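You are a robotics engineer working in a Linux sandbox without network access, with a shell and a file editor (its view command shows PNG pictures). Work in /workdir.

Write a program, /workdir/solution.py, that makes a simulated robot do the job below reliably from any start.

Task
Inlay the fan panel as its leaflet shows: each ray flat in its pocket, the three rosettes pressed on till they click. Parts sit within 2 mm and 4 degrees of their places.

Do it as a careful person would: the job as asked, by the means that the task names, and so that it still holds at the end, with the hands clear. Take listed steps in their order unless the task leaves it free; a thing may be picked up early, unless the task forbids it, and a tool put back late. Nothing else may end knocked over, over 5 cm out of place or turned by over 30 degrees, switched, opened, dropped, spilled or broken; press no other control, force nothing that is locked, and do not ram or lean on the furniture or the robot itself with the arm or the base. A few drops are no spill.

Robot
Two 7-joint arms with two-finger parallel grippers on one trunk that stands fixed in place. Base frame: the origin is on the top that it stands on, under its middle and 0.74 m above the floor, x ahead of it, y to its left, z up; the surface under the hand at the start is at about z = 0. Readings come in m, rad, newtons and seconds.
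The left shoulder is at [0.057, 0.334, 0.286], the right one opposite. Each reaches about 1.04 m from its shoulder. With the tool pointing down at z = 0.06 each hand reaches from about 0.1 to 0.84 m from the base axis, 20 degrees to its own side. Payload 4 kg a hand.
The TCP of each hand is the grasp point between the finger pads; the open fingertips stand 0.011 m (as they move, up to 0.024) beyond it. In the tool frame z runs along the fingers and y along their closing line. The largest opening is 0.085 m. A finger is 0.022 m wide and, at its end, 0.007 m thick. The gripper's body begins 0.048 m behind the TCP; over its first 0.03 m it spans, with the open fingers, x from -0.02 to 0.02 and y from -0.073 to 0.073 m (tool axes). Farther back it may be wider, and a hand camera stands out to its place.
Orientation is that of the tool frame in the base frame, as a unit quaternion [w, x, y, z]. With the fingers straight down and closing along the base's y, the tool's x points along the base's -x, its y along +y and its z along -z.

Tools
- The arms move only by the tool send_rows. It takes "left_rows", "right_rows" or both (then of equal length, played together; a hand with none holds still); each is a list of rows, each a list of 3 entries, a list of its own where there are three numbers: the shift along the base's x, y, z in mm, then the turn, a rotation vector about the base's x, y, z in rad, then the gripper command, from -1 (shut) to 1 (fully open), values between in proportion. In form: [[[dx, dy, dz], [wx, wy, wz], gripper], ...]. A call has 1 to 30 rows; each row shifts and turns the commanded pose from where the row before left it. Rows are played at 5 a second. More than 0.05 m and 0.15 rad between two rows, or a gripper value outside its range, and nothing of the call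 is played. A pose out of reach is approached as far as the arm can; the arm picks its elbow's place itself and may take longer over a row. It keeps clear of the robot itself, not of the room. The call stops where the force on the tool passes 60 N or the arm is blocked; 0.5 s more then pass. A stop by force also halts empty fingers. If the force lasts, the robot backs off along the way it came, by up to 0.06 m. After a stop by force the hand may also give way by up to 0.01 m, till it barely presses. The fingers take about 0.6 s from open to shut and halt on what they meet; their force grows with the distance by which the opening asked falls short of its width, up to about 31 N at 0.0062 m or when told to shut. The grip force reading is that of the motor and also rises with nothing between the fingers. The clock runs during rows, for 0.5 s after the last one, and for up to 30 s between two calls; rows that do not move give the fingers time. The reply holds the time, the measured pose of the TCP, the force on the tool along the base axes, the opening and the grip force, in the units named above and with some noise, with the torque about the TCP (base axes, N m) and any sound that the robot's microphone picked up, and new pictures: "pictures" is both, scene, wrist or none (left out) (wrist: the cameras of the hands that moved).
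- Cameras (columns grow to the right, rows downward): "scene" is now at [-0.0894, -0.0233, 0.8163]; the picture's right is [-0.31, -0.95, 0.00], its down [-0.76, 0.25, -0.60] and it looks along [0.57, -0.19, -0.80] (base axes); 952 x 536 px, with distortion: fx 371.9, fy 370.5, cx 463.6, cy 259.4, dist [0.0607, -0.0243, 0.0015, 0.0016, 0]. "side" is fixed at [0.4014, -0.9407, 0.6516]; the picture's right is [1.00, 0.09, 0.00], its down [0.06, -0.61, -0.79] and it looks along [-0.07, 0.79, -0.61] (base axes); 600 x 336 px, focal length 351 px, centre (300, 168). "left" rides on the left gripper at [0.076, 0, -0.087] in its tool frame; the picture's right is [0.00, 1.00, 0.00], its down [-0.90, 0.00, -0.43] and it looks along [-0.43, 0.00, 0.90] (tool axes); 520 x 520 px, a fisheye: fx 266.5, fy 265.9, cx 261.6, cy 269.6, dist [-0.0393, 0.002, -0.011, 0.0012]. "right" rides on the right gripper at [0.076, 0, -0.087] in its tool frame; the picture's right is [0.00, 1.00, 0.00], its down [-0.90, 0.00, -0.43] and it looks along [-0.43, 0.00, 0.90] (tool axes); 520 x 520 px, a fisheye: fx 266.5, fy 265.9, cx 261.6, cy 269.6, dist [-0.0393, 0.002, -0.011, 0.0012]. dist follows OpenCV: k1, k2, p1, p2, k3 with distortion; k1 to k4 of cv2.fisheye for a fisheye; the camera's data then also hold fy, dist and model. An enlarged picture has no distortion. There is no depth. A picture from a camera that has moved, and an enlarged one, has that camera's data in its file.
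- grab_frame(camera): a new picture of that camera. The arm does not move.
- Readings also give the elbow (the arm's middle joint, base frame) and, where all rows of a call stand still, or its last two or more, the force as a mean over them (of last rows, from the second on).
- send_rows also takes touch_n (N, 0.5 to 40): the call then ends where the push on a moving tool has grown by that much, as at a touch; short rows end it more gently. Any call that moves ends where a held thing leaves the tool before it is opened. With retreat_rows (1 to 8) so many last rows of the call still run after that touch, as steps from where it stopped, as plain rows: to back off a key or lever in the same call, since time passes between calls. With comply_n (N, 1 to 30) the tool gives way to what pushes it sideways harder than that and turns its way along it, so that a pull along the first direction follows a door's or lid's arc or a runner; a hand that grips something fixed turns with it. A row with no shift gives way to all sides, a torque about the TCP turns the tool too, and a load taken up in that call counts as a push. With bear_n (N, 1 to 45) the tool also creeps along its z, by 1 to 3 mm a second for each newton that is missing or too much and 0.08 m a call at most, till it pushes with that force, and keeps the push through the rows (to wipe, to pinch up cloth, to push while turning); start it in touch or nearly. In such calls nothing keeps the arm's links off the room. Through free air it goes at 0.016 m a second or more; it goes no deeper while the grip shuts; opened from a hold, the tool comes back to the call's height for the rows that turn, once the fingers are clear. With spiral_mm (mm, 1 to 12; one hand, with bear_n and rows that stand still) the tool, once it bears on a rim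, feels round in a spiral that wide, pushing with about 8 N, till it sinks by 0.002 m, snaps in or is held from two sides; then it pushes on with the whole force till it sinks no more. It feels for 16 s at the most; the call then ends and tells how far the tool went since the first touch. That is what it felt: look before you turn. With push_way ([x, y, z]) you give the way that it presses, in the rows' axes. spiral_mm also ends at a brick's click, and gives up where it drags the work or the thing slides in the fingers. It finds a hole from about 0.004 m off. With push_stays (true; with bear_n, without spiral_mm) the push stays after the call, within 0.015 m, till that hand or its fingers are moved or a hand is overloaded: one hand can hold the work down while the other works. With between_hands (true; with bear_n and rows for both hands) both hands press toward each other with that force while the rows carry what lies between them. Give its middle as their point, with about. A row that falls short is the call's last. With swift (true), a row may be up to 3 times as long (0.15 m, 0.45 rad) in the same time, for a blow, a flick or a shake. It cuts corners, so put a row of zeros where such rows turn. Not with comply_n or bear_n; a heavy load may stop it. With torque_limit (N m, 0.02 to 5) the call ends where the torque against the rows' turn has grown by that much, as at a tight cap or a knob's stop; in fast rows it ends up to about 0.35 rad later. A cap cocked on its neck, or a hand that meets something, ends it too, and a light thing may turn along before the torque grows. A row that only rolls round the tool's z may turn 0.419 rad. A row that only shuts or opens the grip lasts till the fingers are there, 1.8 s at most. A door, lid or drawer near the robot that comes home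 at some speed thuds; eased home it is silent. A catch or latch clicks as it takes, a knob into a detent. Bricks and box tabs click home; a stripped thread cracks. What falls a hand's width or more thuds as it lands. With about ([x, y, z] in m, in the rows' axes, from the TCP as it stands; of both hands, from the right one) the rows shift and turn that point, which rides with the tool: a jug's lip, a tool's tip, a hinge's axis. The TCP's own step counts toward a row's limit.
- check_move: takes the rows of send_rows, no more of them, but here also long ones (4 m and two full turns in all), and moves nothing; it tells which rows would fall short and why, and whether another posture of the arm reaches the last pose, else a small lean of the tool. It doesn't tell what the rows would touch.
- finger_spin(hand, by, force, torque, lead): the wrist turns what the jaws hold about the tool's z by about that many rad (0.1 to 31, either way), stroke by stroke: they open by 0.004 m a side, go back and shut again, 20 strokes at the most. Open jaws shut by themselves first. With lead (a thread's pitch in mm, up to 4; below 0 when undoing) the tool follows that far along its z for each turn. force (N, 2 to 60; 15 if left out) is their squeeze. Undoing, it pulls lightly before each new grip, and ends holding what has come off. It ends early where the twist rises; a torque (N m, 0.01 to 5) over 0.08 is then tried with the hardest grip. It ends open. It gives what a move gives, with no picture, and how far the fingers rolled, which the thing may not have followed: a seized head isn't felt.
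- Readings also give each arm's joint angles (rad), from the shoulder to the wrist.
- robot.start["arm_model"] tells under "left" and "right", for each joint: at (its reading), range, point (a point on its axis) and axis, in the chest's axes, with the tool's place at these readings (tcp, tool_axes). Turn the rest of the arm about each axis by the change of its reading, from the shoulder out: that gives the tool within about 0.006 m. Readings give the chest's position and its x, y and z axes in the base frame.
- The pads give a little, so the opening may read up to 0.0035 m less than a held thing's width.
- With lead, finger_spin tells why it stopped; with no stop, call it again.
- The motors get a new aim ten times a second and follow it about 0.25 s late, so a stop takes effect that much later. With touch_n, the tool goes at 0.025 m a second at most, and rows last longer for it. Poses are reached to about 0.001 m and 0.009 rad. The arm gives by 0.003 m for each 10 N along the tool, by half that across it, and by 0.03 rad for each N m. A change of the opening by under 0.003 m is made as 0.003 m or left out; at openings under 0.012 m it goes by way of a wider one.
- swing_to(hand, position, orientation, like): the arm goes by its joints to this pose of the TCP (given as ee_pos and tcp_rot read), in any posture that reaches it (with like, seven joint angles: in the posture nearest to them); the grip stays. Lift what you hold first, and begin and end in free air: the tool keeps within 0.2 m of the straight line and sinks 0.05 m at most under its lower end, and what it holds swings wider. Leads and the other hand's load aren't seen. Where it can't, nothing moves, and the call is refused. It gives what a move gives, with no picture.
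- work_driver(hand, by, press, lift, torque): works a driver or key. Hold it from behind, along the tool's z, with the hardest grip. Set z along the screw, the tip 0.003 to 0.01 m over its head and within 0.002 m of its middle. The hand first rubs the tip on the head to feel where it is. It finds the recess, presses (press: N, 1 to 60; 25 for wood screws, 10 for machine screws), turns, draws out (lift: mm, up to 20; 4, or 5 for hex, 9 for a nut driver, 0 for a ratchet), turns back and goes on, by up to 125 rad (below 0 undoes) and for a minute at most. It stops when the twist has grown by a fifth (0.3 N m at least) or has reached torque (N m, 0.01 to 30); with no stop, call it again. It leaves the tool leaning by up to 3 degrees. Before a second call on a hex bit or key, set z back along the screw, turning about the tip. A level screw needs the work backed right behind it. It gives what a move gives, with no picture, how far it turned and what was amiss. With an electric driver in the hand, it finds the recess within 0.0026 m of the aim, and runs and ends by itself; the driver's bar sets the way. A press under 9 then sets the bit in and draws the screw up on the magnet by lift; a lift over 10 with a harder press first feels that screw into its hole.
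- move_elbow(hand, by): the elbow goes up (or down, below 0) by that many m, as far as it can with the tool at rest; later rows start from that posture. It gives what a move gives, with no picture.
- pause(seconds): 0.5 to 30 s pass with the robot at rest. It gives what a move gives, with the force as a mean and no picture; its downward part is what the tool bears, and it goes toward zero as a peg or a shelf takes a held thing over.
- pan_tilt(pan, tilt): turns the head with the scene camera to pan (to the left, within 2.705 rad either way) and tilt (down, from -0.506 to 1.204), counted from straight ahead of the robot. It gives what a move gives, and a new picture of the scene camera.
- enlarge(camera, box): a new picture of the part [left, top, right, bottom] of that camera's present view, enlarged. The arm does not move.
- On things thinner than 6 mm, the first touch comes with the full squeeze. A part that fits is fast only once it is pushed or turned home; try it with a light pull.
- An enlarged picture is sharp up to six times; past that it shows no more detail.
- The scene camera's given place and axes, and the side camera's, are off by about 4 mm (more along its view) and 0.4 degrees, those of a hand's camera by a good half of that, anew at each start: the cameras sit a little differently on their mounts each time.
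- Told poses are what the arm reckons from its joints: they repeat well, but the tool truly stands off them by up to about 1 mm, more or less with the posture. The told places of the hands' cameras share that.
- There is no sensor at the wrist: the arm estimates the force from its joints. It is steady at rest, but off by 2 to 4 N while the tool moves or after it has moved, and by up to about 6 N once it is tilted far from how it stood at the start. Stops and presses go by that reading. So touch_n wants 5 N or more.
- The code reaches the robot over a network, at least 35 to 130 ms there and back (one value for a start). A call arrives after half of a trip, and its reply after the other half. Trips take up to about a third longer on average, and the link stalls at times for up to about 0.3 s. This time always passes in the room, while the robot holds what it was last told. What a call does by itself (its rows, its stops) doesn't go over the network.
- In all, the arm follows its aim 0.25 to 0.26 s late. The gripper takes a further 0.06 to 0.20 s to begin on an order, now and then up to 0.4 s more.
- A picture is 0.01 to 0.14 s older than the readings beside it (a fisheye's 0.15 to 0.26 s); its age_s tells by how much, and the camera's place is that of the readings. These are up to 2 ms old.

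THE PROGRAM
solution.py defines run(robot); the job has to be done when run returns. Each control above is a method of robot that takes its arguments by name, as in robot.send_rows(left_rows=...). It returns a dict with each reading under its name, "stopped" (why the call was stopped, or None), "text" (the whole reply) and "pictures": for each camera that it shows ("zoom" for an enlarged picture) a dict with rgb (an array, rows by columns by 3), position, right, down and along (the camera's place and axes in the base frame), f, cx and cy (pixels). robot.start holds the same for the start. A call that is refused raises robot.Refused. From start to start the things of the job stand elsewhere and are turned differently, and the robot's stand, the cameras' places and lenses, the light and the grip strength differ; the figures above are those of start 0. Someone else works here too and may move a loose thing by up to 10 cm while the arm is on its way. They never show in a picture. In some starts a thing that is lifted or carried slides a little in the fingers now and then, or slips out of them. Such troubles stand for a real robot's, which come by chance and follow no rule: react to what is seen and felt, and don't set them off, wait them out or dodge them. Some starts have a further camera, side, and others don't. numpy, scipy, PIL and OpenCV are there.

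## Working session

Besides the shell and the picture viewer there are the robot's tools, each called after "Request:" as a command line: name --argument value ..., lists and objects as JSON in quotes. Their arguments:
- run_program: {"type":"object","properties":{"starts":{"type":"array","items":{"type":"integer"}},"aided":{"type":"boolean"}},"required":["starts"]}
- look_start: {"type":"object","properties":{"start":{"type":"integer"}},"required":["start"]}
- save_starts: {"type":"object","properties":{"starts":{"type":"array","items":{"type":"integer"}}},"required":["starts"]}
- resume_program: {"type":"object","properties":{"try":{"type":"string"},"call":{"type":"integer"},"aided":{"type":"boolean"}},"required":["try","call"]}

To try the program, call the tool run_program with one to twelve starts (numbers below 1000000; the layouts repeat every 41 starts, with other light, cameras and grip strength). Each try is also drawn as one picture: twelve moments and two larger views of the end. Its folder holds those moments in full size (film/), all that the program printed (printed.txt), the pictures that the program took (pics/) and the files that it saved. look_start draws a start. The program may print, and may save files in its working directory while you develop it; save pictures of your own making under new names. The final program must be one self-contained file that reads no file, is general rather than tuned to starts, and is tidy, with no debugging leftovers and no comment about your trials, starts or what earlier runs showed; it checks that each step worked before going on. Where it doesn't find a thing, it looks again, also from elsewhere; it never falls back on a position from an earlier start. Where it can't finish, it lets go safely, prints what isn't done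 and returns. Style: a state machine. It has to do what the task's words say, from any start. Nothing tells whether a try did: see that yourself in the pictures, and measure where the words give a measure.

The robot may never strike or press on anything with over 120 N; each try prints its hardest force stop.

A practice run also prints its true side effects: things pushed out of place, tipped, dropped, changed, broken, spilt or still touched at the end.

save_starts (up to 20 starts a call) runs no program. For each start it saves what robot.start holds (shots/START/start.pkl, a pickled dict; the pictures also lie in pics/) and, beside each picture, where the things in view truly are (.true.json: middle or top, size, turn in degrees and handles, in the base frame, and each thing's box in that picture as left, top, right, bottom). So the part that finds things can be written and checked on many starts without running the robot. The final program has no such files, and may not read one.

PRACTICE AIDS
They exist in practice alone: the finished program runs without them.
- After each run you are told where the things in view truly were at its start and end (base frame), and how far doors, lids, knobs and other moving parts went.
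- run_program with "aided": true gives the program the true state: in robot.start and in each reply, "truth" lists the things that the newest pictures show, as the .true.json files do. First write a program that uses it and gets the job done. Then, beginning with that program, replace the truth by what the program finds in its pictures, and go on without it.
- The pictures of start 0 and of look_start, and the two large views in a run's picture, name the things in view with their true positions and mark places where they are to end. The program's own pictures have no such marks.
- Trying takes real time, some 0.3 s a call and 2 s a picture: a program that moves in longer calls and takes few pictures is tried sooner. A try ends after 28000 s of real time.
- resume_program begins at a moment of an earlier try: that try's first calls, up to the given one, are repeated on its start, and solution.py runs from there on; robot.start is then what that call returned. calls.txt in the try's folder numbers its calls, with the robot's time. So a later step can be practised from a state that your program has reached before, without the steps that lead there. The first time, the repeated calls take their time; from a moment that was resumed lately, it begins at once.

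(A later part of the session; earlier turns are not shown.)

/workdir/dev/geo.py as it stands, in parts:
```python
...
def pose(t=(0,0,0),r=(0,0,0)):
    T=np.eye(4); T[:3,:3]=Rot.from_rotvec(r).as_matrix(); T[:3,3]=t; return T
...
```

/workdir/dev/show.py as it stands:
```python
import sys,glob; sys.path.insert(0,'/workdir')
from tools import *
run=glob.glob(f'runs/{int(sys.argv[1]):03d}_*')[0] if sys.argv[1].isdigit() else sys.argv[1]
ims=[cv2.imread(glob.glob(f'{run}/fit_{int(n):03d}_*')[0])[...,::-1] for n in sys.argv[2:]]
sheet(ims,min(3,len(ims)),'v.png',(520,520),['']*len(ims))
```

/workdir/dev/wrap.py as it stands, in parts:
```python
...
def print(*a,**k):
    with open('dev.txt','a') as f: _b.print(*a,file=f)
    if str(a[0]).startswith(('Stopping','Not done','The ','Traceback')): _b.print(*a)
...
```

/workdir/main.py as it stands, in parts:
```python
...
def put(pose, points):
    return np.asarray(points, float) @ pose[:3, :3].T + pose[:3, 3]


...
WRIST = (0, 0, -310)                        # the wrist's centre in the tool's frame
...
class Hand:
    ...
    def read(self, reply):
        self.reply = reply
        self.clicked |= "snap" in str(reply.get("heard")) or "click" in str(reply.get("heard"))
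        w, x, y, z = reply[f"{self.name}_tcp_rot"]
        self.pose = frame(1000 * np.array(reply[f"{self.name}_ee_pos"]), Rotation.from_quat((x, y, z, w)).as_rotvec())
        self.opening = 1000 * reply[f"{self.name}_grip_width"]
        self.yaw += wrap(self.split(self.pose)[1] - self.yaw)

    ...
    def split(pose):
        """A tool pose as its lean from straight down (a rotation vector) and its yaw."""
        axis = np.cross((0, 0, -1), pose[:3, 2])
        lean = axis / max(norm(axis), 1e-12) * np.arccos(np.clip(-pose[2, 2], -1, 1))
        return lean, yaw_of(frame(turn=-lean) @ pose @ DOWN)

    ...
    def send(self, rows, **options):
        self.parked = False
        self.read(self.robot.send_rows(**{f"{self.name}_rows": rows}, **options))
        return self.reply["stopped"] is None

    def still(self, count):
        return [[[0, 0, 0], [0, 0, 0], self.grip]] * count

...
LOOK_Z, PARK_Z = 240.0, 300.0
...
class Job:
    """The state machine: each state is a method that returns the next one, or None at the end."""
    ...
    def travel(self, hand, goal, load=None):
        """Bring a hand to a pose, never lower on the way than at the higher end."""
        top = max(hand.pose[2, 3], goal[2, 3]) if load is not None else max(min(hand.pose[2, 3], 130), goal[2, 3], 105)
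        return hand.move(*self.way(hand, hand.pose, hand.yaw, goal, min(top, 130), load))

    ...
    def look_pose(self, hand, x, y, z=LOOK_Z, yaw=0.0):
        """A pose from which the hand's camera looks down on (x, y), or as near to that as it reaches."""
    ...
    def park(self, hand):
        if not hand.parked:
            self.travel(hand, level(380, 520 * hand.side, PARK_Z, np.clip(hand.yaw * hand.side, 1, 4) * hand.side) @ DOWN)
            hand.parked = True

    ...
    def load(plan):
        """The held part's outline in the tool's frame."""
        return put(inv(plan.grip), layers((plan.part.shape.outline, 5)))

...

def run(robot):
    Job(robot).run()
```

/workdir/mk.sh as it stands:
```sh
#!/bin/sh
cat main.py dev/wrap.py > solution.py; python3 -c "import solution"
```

Request:
resume_program --try "011_start4" --call 44

```text
start 4: the program ran to its end; ended at 103 s after 41 calls; force stops 0; side effects: sun ray4 is still touched; picture: runs/014_start4/film.png
truly, at the start (base frame, m): fan panel middle [0.309, 0.06, 0.021], turned -88.0 degrees; walnut ray middle [0.305, 0.34, 0.021], turned -90.0 degrees; lime ray middle [0.195, -0.233, 0.021], turned 90.0 degrees; cherry ray middle [0.185, 0.34, 0.021], turned -90.0 degrees; lime ray middle [0.365, 0.34, 0.021], turned 90.0 degrees; walnut ray middle [0.335, -0.233, 0.021], turned 90.0 degrees; lime ray middle [0.447, -0.28, 0.021], turned -118.0 degrees; cherry ray middle [0.265, -0.233, 0.021], turned -90.0 degrees; lime ray middle [0.245, 0.34, 0.021], turned 90.0 degrees; walnut ray middle [0.425, 0.34, 0.021], turned -90.0 degrees; large rosette middle [0.319, -0.402, 0.02], turned -93.0 degrees; small rosette middle [0.182, 0.447, 0.02], turned -162.0 degrees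; small rosette middle [0.295, 0.46, 0.02], turned -90.0 degrees; fan panel leaflet middle [0.57, 0.05, 0.133], turned -90.0 degrees; duster middle [0.507, 0.592, 0.018], its own corners [[0.566, 0.649, 0.003], [0.609, 0.572, 0.007], [0.37, 0.54, 0.001], [0.538, 0.665, 0.009]], 31% lying open; orange t-shirt middle [0.241, 0.627, 0.043], its own corners (two of the hem, then the upper outer ends) [[0.25, 0.533, 0.004], [0.224, 0.637, 0.002], [0.369, 0.547, 0.011], [0.175, 0.562, 0.001]], the middle of its top edge [0.274, 0.737, 0.004], 12% lying open
truly, at the end (base frame, m): fan panel middle [0.309, 0.06, 0.021], turned -88.0 degrees; walnut ray middle [0.305, 0.34, 0.021], turned -90.0 degrees; lime ray middle [0.195, -0.233, 0.021], turned 90.0 degrees; cherry ray middle [0.185, 0.34, 0.021], turned -90.0 degrees; lime ray middle [0.365, 0.34, 0.021], turned 90.0 degrees; walnut ray middle [0.321, 0.127, 0.116], turned -117.0 degrees; lime ray middle [0.447, -0.28, 0.021], turned -118.0 degrees; cherry ray middle [0.265, -0.233, 0.021], turned -90.0 degrees; lime ray middle [0.245, 0.34, 0.021], turned 90.0 degrees; walnut ray middle [0.425, 0.34, 0.021], turned -90.0 degrees; large rosette middle [0.319, -0.402, 0.02], turned -93.0 degrees; small rosette middle [0.182, 0.447, 0.02], turned -162.0 degrees; small rosette middle [0.295, 0.46, 0.02], turned -90.0 degrees; fan panel leaflet middle [0.57, 0.05, 0.133], turned -90.0 degrees; ray board middle [0.305, 0.385, 0.005], turned -90.0 degrees; orange t-shirt middle [0.241, 0.627, 0.043], its own corners (two of the hem, then the upper outer ends) [[0.25, 0.533, 0.004], [0.224, 0.637, 0.002], [0.369, 0.547, 0.011], [0.175, 0.562, 0.001]], the middle of its top edge [0.274, 0.737, 0.004], 12% lying open
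0.2]
right_wrist_torque: [-0.02, -0.1, -0.2]
right_grip_width: 0.019
right_gripper_force: 41.9
right_joint angles: [1.461, 0.803, 0.506, 1.506, -0.485, 0.937, 0.646]
right_elbow: [0.0999, -0.028, 0.5761]
right joints allow a turn about the tool's z of: [4.014, -3.491]
chest position: [-0.0001, 0.0001, 0.2859]
chest axes: [[1.0, 0.0, 0.0], [0.0, 1.0, 0.0], [0.0, 0.0, 1.0]]
head pan, tilt: [0.112, 1.089]
still [ 0.1  0.  -0.1] [0.01 0.16 0.  ] 
still [0. 0. 0.] [0.01 0.16 0.  ] 
still [0.1 0.  0. ] [0.01 0.16 0.  ] 
down [ 0.  -0.1  0.3] [0.01 0.16 0.  ] 
up [0.3 0.6 0.1] [0.01 0.16 0.  ] 
down [ 0.   0.2 -0.2] [0.01 0.16 0.  ] 
up [0.2 0.1 0.7] [ 0.  0. -0.] 
down [-0.1  0.3 -0.1] [0.01 0.16 0.  ] 
up [0.6 0.2 0.3] [-0.08  0.09  0.  ] 
down [ 0.4 -0.1 -0.1] [0.01 0.16 0.  ] 
up [0.2 0.2 0.5] [-0.08  0.09 -0.07] 
down [0.6 0.  0.1] [0.01 0.16 0.  ] 
up [0.5 0.1 0.2] [0.01 0.16 0.  ] 
tdown [-0.1  0.  -0.2] [0.01 0.16 0.  ] 
c [ 0.1 -0.1  0.3] [-0.08  0.09  0.  ] [-0.7 -0.3  0. ]
tdown [-0.3 -0.4  0. ] [0.01 0.16 0.  ] 
c [ 0.6  0.3 -0.1] [-0.    0.   -0.08] [-0.5  0.  -0.1]
tdown [0.3 0.  0. ] [0.01 0.16 0.  ] 
c [0.6 0.  0.3] [-0.08  0.09 -0.07] [-0.7  0.   0. ]
tdown [0.  0.1 0.2] [0.01 0.16 0.  ] 
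c [0.  0.  0.7] [0.01 0.16 0.  ] [-0.7  0.  -0.3]
c [ 0.8 -0.1  0.1] [-0.16  0.01  0.  ] [-0.6  0.2 -0.3]
c [-0.4 -0.2  0.1] [-0.16  0.01  0.  ] [-0.7 -0.  -0.1]
c [-0.1 -0.1  0. ] [-0.16  0.01  0.  ] [-0.3  0.2 -0. ]
c [-0.4  0.1 -0.4] [-0.16  0.01  0.  ] [-0.6 -0.1 -0. ]
c [0.2 0.2 0.4] [-0.16  0.01  0.  ] [-0.5 -0.2 -0.3]
c [ 0.1  0.5 -0.1] [ 0.21 -0.1   0.09] [-0.4 -0.2 -0.1]
c [ 0.4 -0.1 -0.1] [ 0.15 -0.02 -0.12] [-0.5  0.8 -0.3]
t: 103.1
left_ee_pos: [0.3802, 0.5199, 0.3]
left_tcp_rot: [-0.002, -0.481, 0.877, 0.001]
left_wrist_force: [2.3, 0.4, -1.5]
left_wrist_torque: [-0.03, 0.36, 0.06]
left_grip_width: 0.0853
left_gripper_force: 0.1
left_joint angles: [0.475, 0.724, 1.826, 1.719, -0.693, 1.627, -2.759]
left_elbow: [0.3181, 0.2118, 0.5973]
right_ee_pos: [0.3123, 0.112, 0.1406]
right_tcp_rot: [-0.006, -0.523, 0.852, -0.015]
right_wrist_force: [-1.4, 0.7, -1.0]
right_wrist_torque: [-0.06, -0.19, 0.1]
right_grip_width: 0.019
right_gripper_force: 41.6
right_joint angles: [0.902, 0.667, -0.267, 1.494, 0.213, 1.033, 3.014]
right_elbow: [0.2249, -0.1299, 0.6171]
right joints allow a turn about the tool's z of: [6.283, -0.698]
chest position: [-0.0001, 0.0001, 0.2859]
chest axes: [[1.0, 0.0, 0.0], [0.0, 1.0, 0.0], [0.0, 0.0, 1.0]]
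head pan, tilt: [0.112, 1.089]
```

```bash
cd /workdir && python3 - <<'E'
import pickle
st=pickle.load(open('shots/4/start.pkl','rb'))
for j in st['arm_model']['left']['joints'] if 'joints' in st['arm_model']['left'] else [st['arm_model']['left']]: print(j)
print([k for k in st])
src=open('main.py').read()+f'''

def run(robot):
    job=Job(robot); r,l=job.hands
    def show(h,tag):
        e=1000*np.array(h.reply[h.name+'_elbow'])-h.shoulder; w=put(h.pose,WRIST)-h.shoulder; w/=norm(w)
        side=np.cross((0,0,1),w); side/=norm(side); up=np.cross(w,side)
        print(tag,h.pose[:3,3].round(),'yaw %.1f'%h.yaw,'swivel %.0f'%np.degrees(np.arctan2(e@side*h.side,e@up)),h.reply[h.name+'_elbow'],h.reply[h.name+'_joint angles'],h.reply.get(h.name+" joints allow a turn about the tool's z of"),'t',h.reply['t'])
    show(l,'start')
    job.park(l); show(l,'park')
    job.park(r); show(r,'park r')
    for aside, z, yaw in ((0, LOOK_Z, 0.4), (110, 170, 1.6)):
        ok=job.travel(l, job.look_pose(l, 306, 60 + aside, z, yaw)); show(l,f'look {{ok}}')
    print([x for x in l.reply['text'].split(chr(10)) if not x.startswith(('left_','right_','chest'))]); print({{k:v for k,v in l.reply.items() if k not in ('text','pictures') and not k.startswith(('left_','right_','chest'))}})
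    P=l.pose.copy(); l.send([[[0,0,10],[0,0,0],1]]+l.still(1)); print((l.pose-P)[:3,3].round(1))
    for k in range(2):
        l.read(robot.move_elbow(hand='left',by=0.2)); show(l,'elbow'); print([x for x in l.reply['text'].split(chr(10)) if not x.startswith(('left_','right_','chest'))])
    for aside, z, yaw in ((110, 170, 1.6),(0,LOOK_Z,3.1),(300,LOOK_Z,0.3),(0,LOOK_Z,0.3)):
        ok=job.travel(l, job.look_pose(l, 306, 60 + aside, z, yaw)); show(l,f'look {{ok}}')
        l.read(robot.move_elbow(hand='left',by=0.2)); show(l,'elbow')
'''
open('solution.py','w').write(src)
E
```

```text
{'at': [-0.25063, 0.2721, 0.45187, 1.58371, -0.12182, 1.31353, -2.42269], 'range': [[-3.05433, 3.05433], [-2.19911, 2.19911], [-3.05433, 3.05433], [0.03491, 2.53073], [-3.05433, 3.05433], [-2.04204, 2.04204], [-3.05433, 3.05433]], 'point': [[0.06, 0.33, -0.1283], [0.0587, 0.3352, 0.0], [0.1119, 0.3554, 0.2027], [0.1707, 0.3645, 0.4046], [0.3264, 0.4924, 0.3508], [0.4036, 0.5598, 0.3239], [0.4037, 0.5596, 0.1564]], 'axis': [[0.0, 0.0, -1.0], [-0.248, 0.9688, 0.0], [0.2604, 0.0667, 0.9632], [-0.6306, 0.7672, 0.1174], [0.7277, 0.637, -0.2543], [-0.6587, 0.7524, -0.0001], [0.0002, 0.0, -1.0]], 'slides': [False, False, False, False, False, False, False], 'tcp': [0.4037, 0.5596, 0.0144], 'tool_axes': [[-1.0, -0.0002, -0.0002], [-0.0002, 1.0, 0.0], [0.0002, 0.0, -1.0]]}
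['stopped', 'text', 't', 'left_ee_pos', 'left_tcp_rot', 'left_wrist_force', 'left_wrist_torque', 'left_grip_width', 'left_gripper_force', 'left_joint angles', 'left_elbow', 'right_ee_pos', 'right_tcp_rot', 'right_wrist_force', 'right_wrist_torque', 'right_grip_width', 'right_gripper_force', 'right_joint angles', 'right_elbow', 'chest position', 'chest axes', 'head pan, tilt', 'pictures', 'arm_model']
```

Request:
resume_program --try "011_start4" --call 1

```text
start 4: the program ran to its end; ended at 26 s after 16 calls; force stops 0; side effects: none; picture: runs/015_start4/film.png
truly, at the start (base frame, m): fan panel middle [0.309, 0.06, 0.021], turned -88.0 degrees; walnut ray middle [0.305, 0.34, 0.021], turned -90.0 degrees; lime ray middle [0.195, -0.233, 0.021], turned 90.0 degrees; cherry ray middle [0.185, 0.34, 0.021], turned -90.0 degrees; lime ray middle [0.365, 0.34, 0.021], turned 90.0 degrees; walnut ray middle [0.335, -0.233, 0.021], turned 90.0 degrees; lime ray middle [0.447, -0.28, 0.021], turned -118.0 degrees; cherry ray middle [0.265, -0.233, 0.021], turned -90.0 degrees; lime ray middle [0.245, 0.34, 0.021], turned 90.0 degrees; walnut ray middle [0.425, 0.34, 0.021], turned -90.0 degrees; large rosette middle [0.319, -0.402, 0.02], turned -93.0 degrees; small rosette middle [0.182, 0.447, 0.02], turned -162.0 degrees; small rosette middle [0.295, 0.46, 0.02], turned -90.0 degrees; fan panel leaflet middle [0.57, 0.05, 0.133], turned -90.0 degrees; duster middle [0.507, 0.592, 0.018], its own corners [[0.566, 0.649, 0.003], [0.609, 0.572, 0.007], [0.37, 0.54, 0.001], [0.538, 0.665, 0.009]], 31% lying open; orange t-shirt middle [0.241, 0.627, 0.043], its own corners (two of the hem, then the upper outer ends) [[0.25, 0.533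, 0.004], [0.224, 0.637, 0.002], [0.369, 0.547, 0.011], [0.175, 0.562, 0.001]], the middle of its top edge [0.274, 0.737, 0.004], 12% lying open
truly, at the end (base frame, m): fan panel middle [0.309, 0.06, 0.021], turned -88.0 degrees; walnut ray middle [0.305, 0.34, 0.021], turned -90.0 degrees; lime ray middle [0.195, -0.233, 0.021], turned 90.0 degrees; cherry ray middle [0.185, 0.34, 0.021], turned -90.0 degrees; lime ray middle [0.365, 0.34, 0.021], turned 90.0 degrees; walnut ray middle [0.335, -0.233, 0.021], turned 90.0 degrees; lime ray middle [0.447, -0.28, 0.021], turned -118.0 degrees; cherry ray middle [0.265, -0.233, 0.021], turned -90.0 degrees; lime ray middle [0.245, 0.34, 0.021], turned 90.0 degrees; walnut ray middle [0.425, 0.34, 0.021], turned -90.0 degrees; large rosette middle [0.319, -0.402, 0.02], turned -93.0 degrees; small rosette middle [0.182, 0.447, 0.02], turned -162.0 degrees; small rosette middle [0.295, 0.46, 0.02], turned -90.0 degrees; fan panel leaflet middle [0.57, 0.05, 0.133], turned -90.0 degrees; rosette board middle [0.305, -0.285, 0.005], turned -90.0 degrees; ray board middle [0.305, 0.385, 0.005], turned -90.0 degrees
9] [-0.01, 0.183, 0.635, 1.714, -0.112, 1.279, 2.812] [6.283, -0.175] t 7.0
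look True [315.  64. 239.] yaw 0.4 swivel -100 [0.056, -0.0661, 0.428] [1.62, 1.213, 2.168, 1.869, -1.011, 1.983, -3.06] [6.283, 0.0] t 10.6
look False [315.  76. 233.] yaw 0.5 swivel -106 [0.0763, -0.0739, 0.4029] [1.569, 1.278, 2.236, 1.909, -1.019, 2.049, -3.065] [6.283, 0.0] t 11.6
['t: 11.6', 'left hand out of reach, approached as far as the arm can: row 2 (row 2: joint 6, 7 at its end (1 is at the shoulder); short by 0.011 m and 0.105 rad)', "left joints allow a turn about the tool's z of: [6.283, 0.0]", 'head pan, tilt: [0.112, 1.089]']
{'stopped': None, 't': 11.6, 'left hand out of reach, approached as far as the arm can': 'row 2 (row 2: joint 6, 7 at its end (1 is at the shoulder); short by 0.011 m and 0.105 rad)', "left joints allow a turn about the tool's z of": [6.283, 0.0], 'head pan, tilt': [0.112, 1.089]}
[0.  1.2 9.8]
elbow [315.  78. 243.] yaw 0.5 swivel -105 [0.0759, -0.0721, 0.4121] [1.569, 1.255, 2.244, 1.895, -1.004, 2.053, -3.058] None t 13.6
['t: 13.6', 'left hand out of reach, approached as far as the arm can: row 1', 'head pan, tilt: [0.112, 1.089]']
elbow [315.  78. 243.] yaw 0.5 swivel -105 [0.076, -0.0709, 0.4121] [1.569, 1.255, 2.244, 1.895, -1.004, 2.053, -3.058] None t 14.4
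['t: 14.4', 'left hand out of reach, approached as far as the arm can: row 1', 'head pan, tilt: [0.112, 1.089]']
look False [315.  78. 243.] yaw 0.5 swivel -105 [0.076, -0.0709, 0.4121] [1.569, 1.255, 2.244, 1.895, -1.004, 2.053, -3.058] [6.283, 0.0] t 15.2
elbow [315.  78. 243.] yaw 0.5 swivel -105 [0.076, -0.0709, 0.4121] [1.569, 1.255, 2.244, 1.895, -1.004, 2.053, -3.058] None t 16.1
look False [314.  79. 243.] yaw 0.5 swivel -105 [0.0773, -0.0709, 0.4121] [1.567, 1.255, 2.246, 1.899, -1.0, 2.053, -3.06] [6.283, 0.0] t 16.8
elbow [314.  79. 243.] yaw 0.5 swivel -105 [0.077, -0.072, 0.412] [1.567, 1.255, 2.246, 1.899, -1.0, 2.053, -3.06] None t 17.7
look True [316. 362. 240.] yaw 0.3 swivel -59 [0.1851, 0.0841, 0.6041] [1.154, 0.7, 2.072, 2.15, -0.609, 1.417, -2.288] [6.109, -1.396] t 20.3
elbow [316. 362. 240.] yaw 0.3 swivel -16 [0.0671, 0.2442, 0.6982] [1.665, 0.19, 2.04, 2.152, -0.197, 1.089, -2.964] None t 22.6
look True [316.  64. 239.] yaw 0.3 swivel -89 [0.032, -0.047, 0.4711] [1.684, 1.101, 2.053, 1.866, -0.96, 1.836, -3.054] [6.283, 0.0] t 25.1
elbow [316.  64. 240.] yaw 0.3 swivel -89 [0.0319, -0.047, 0.472] [1.682, 1.1, 2.053, 1.866, -0.96, 1.836, -3.053] None t 26.0
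```

```bash
cd /workdir && grep -v "^left_\|^right_\|^t:\|^chest\|^head" runs/011_start1/dev.txt | cut -c1-200 | grep -v "move True" | sed -n 18,75p
```

```text
[53] approach left walnut ray in pocket 1 cost 2 from [305. 141.   8.] lean 2
    #11 ray sup 0.88 moved [-0.1, -1.8, 1.7, -12.9, -2.1, 0.1] at [303.5 140.7   9.9] yaw -89.5 tilt 10.9 w 38.3
      tone walnut [-0.46  0.01 -0.29]
    #12 ray sup 0.92 moved [-0.7, 1.4, -1.9, 10.3, 1.2, -0.5] at [304.4 141.3   7.8] yaw -90.1 tilt 0.6 w 38.3
      tone walnut [-0.43 -0.01 -0.33]
    #13 ray sup 0.91 moved [0.0, 1.2, 1.1, 9.9, -0.8, -0.1] at [305.7 141.3   8.9] yaw -90.2 tilt 9.3 w 38.3
      tone walnut [-0.43  0.   -0.34]
    #14 ray sup 0.93 moved [-0.1, -1.3, -1.2, -10.6, 0.7, 0.4] at [304.6 141.4   7.5] yaw -89.8 tilt 1.3 w 38.3
      tone walnut [-0.7   0.01 -0.3 ]
[61] choose 
[65] approach left walnut ray in pocket 1 cost 2 from [305. 141.   8.] lean 1
    #15 ray sup 0.95 moved [0.1, 1.1, 1.6, 10.0, -0.7, -0.3] at [305.8 141.4   9. ] yaw -90.2 tilt 8.8 w 38.3
      tone walnut [-0.49 -0.   -0.32]
    #16 ray sup 0.93 moved [0.0, -1.3, -1.4, -10.2, 0.5, 0.3] at [304.7 141.3   7.5] yaw -89.8 tilt 1.5 w 38.3
      tone walnut [-0.58  0.02 -0.32]
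    #17 ray sup 0.93 moved [0.0, 1.4, 1.3, 10.6, -0.5, -0.4] at [306.1 141.3   8.7] yaw -90.2 tilt 9.2 w 38.3
      tone walnut [-0.46  0.01 -0.33]
    #18 ray sup 0.94 moved [-0.6, -1.1, -0.9, -10.1, 1.0, 0.5] at [305.1 141.9   7.7] yaw -89.7 tilt 1.0 w 38.3
      tone walnut [-0.61  0.02 -0.3 ]
[74] choose 
[78] approach left walnut ray in pocket 1 cost 2 from [305. 142.   8.] lean 1
    #19 ray sup 0.93 moved [0.7, 0.3, 1.4, 9.6, -1.1, -0.4] at [305.5 141.2   9.1] yaw -90.2 tilt 8.7 w 38.3
      tone walnut [-0.48  0.   -0.31]
    #20 ray sup 0.96 moved [-0.5, -1.9, -1.9, -10.1, 0.8, 0.3] at [303.9 141.7   6.9] yaw -89.8 tilt 1.4 w 38.3
      tone walnut [-0.58 -0.01 -0.32]
    #21 ray sup 0.95 moved [0.9, 1.6, 1.5, 9.9, -0.7, -0.3] at [305.5 140.8   8.4] yaw -90.2 tilt 8.5 w 38.3
      tone walnut [-0.43  0.   -0.33]
    #22 ray sup 0.96 moved [-0.5, -1.3, -0.6, -9.9, 0.6, 0.4] at [304.4 141.3   7.7] yaw -89.8 tilt 1.4 w 38.3
      tone walnut [-0.52  0.   -0.29]
[86] choose 
[90] approach left walnut ray in pocket 1 cost 2 from [304. 141.   8.] lean 1
    #23 ray sup 0.94 moved [0.3, 1.4, 1.4, 10.3, -0.7, -0.4] at [305.8 141.    9. ] yaw -90.2 tilt 8.9 w 38.3
      tone walnut [-0.43  0.01 -0.32]
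    #24 ray sup 0.94 moved [-0.5, -2.1, -1.6, -10.3, 0.6, 0.4] at [303.9 141.5   7.1] yaw -89.8 tilt 1.4 w 38.3
      tone walnut [-0.59 -0.   -0.28]
    #25 ray sup 0.93 moved [0.3, 1.7, 1.5, 9.8, -0.5, -0.3] at [305.7 141.2   8.6] yaw -90.1 tilt 8.4 w 38.3
      tone walnut [-0.51  0.   -0.3 ]
    #26 ray sup 0.94 moved [-0.1, -1.2, -1.1, -9.8, 0.4, 0.2] at [304.7 141.3   7.4] yaw -89.8 tilt 1.4 w 38.3
      tone walnut [-0.54  0.01 -0.31]
[99] choose 
[103] approach left walnut ray in pocket 1 cost 2 from [305. 141.   7.] lean 1
    #27 ray sup 0.93 moved [-0.1, 0.8, 1.2, 9.2, -0.4, -0.3] at [305.5 141.4   8.6] yaw -90.1 tilt 7.9 w 38.3
      tone walnut [-0.53 -0.01 -0.33]
    #28 ray sup 0.91 moved [-0.2, -1.4, -1.0, -9.3, 0.5, 0.3] at [304.2 141.5   7.4] yaw -89.8 tilt 1.5 w 38.3
      tone walnut [-0.63  0.04 -0.33]
    #29 ray sup 0.92 moved [0.4, 1.4, 1.5, 10.8, -0.7, -0.2] at [305.7 141.1   8.9] yaw -90.1 tilt 9.4 w 38.3
      tone walnut [-0.4  -0.   -0.32]
    #30 ray sup 0.94 moved [-0.4, -1.2, -1.0, -10.6, 0.7, 0.3] at [304.6 141.5   7.8] yaw -89.8 tilt 1.3 w 38.3
      tone walnut [-0.58  0.01 -0.32]
[111] choose 
[115] approach left walnut ray in pocket 1 cost 2 from [305. 141.   8.] lean 1
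    #31 ray sup 0.92 moved [0.6, 1.2, 1.2, 9.7, -0.7, -0.4] at [305.8 140.9   8.9] yaw -90.2 tilt 8.5 w 38.3
      tone walnut [-0.5  -0.02 -0.34]
    #32 ray sup 0.96 moved [-0.4, -1.6, -1.2, -9.9, 0.7, 0.4] at [304.4 141.3   7.5] yaw -89.8 tilt 1.4 w 38.3
      tone walnut [-0.65  0.01 -0.3 ]
    #33 ray sup 0.92 moved [0.4, 1.2, 1.3, 10.5, -0.8, -0.3] at [305.6 140.9   8.8] yaw -90.2 tilt 9.1 w 38.3
      tone walnut [-0.51 -0.01 -0.34]
    #34 ray sup 0.96 moved [-0.8, -1.1, -0.8, -10.4, 0.9, 0.4] at [304.7 141.7   7.8] yaw -89.7 tilt 1.3 w 38.3
```

```bash
cd /workdir && python3 dev/show.py runs/011_start1 11 12 13
```

```text
(no output)
```

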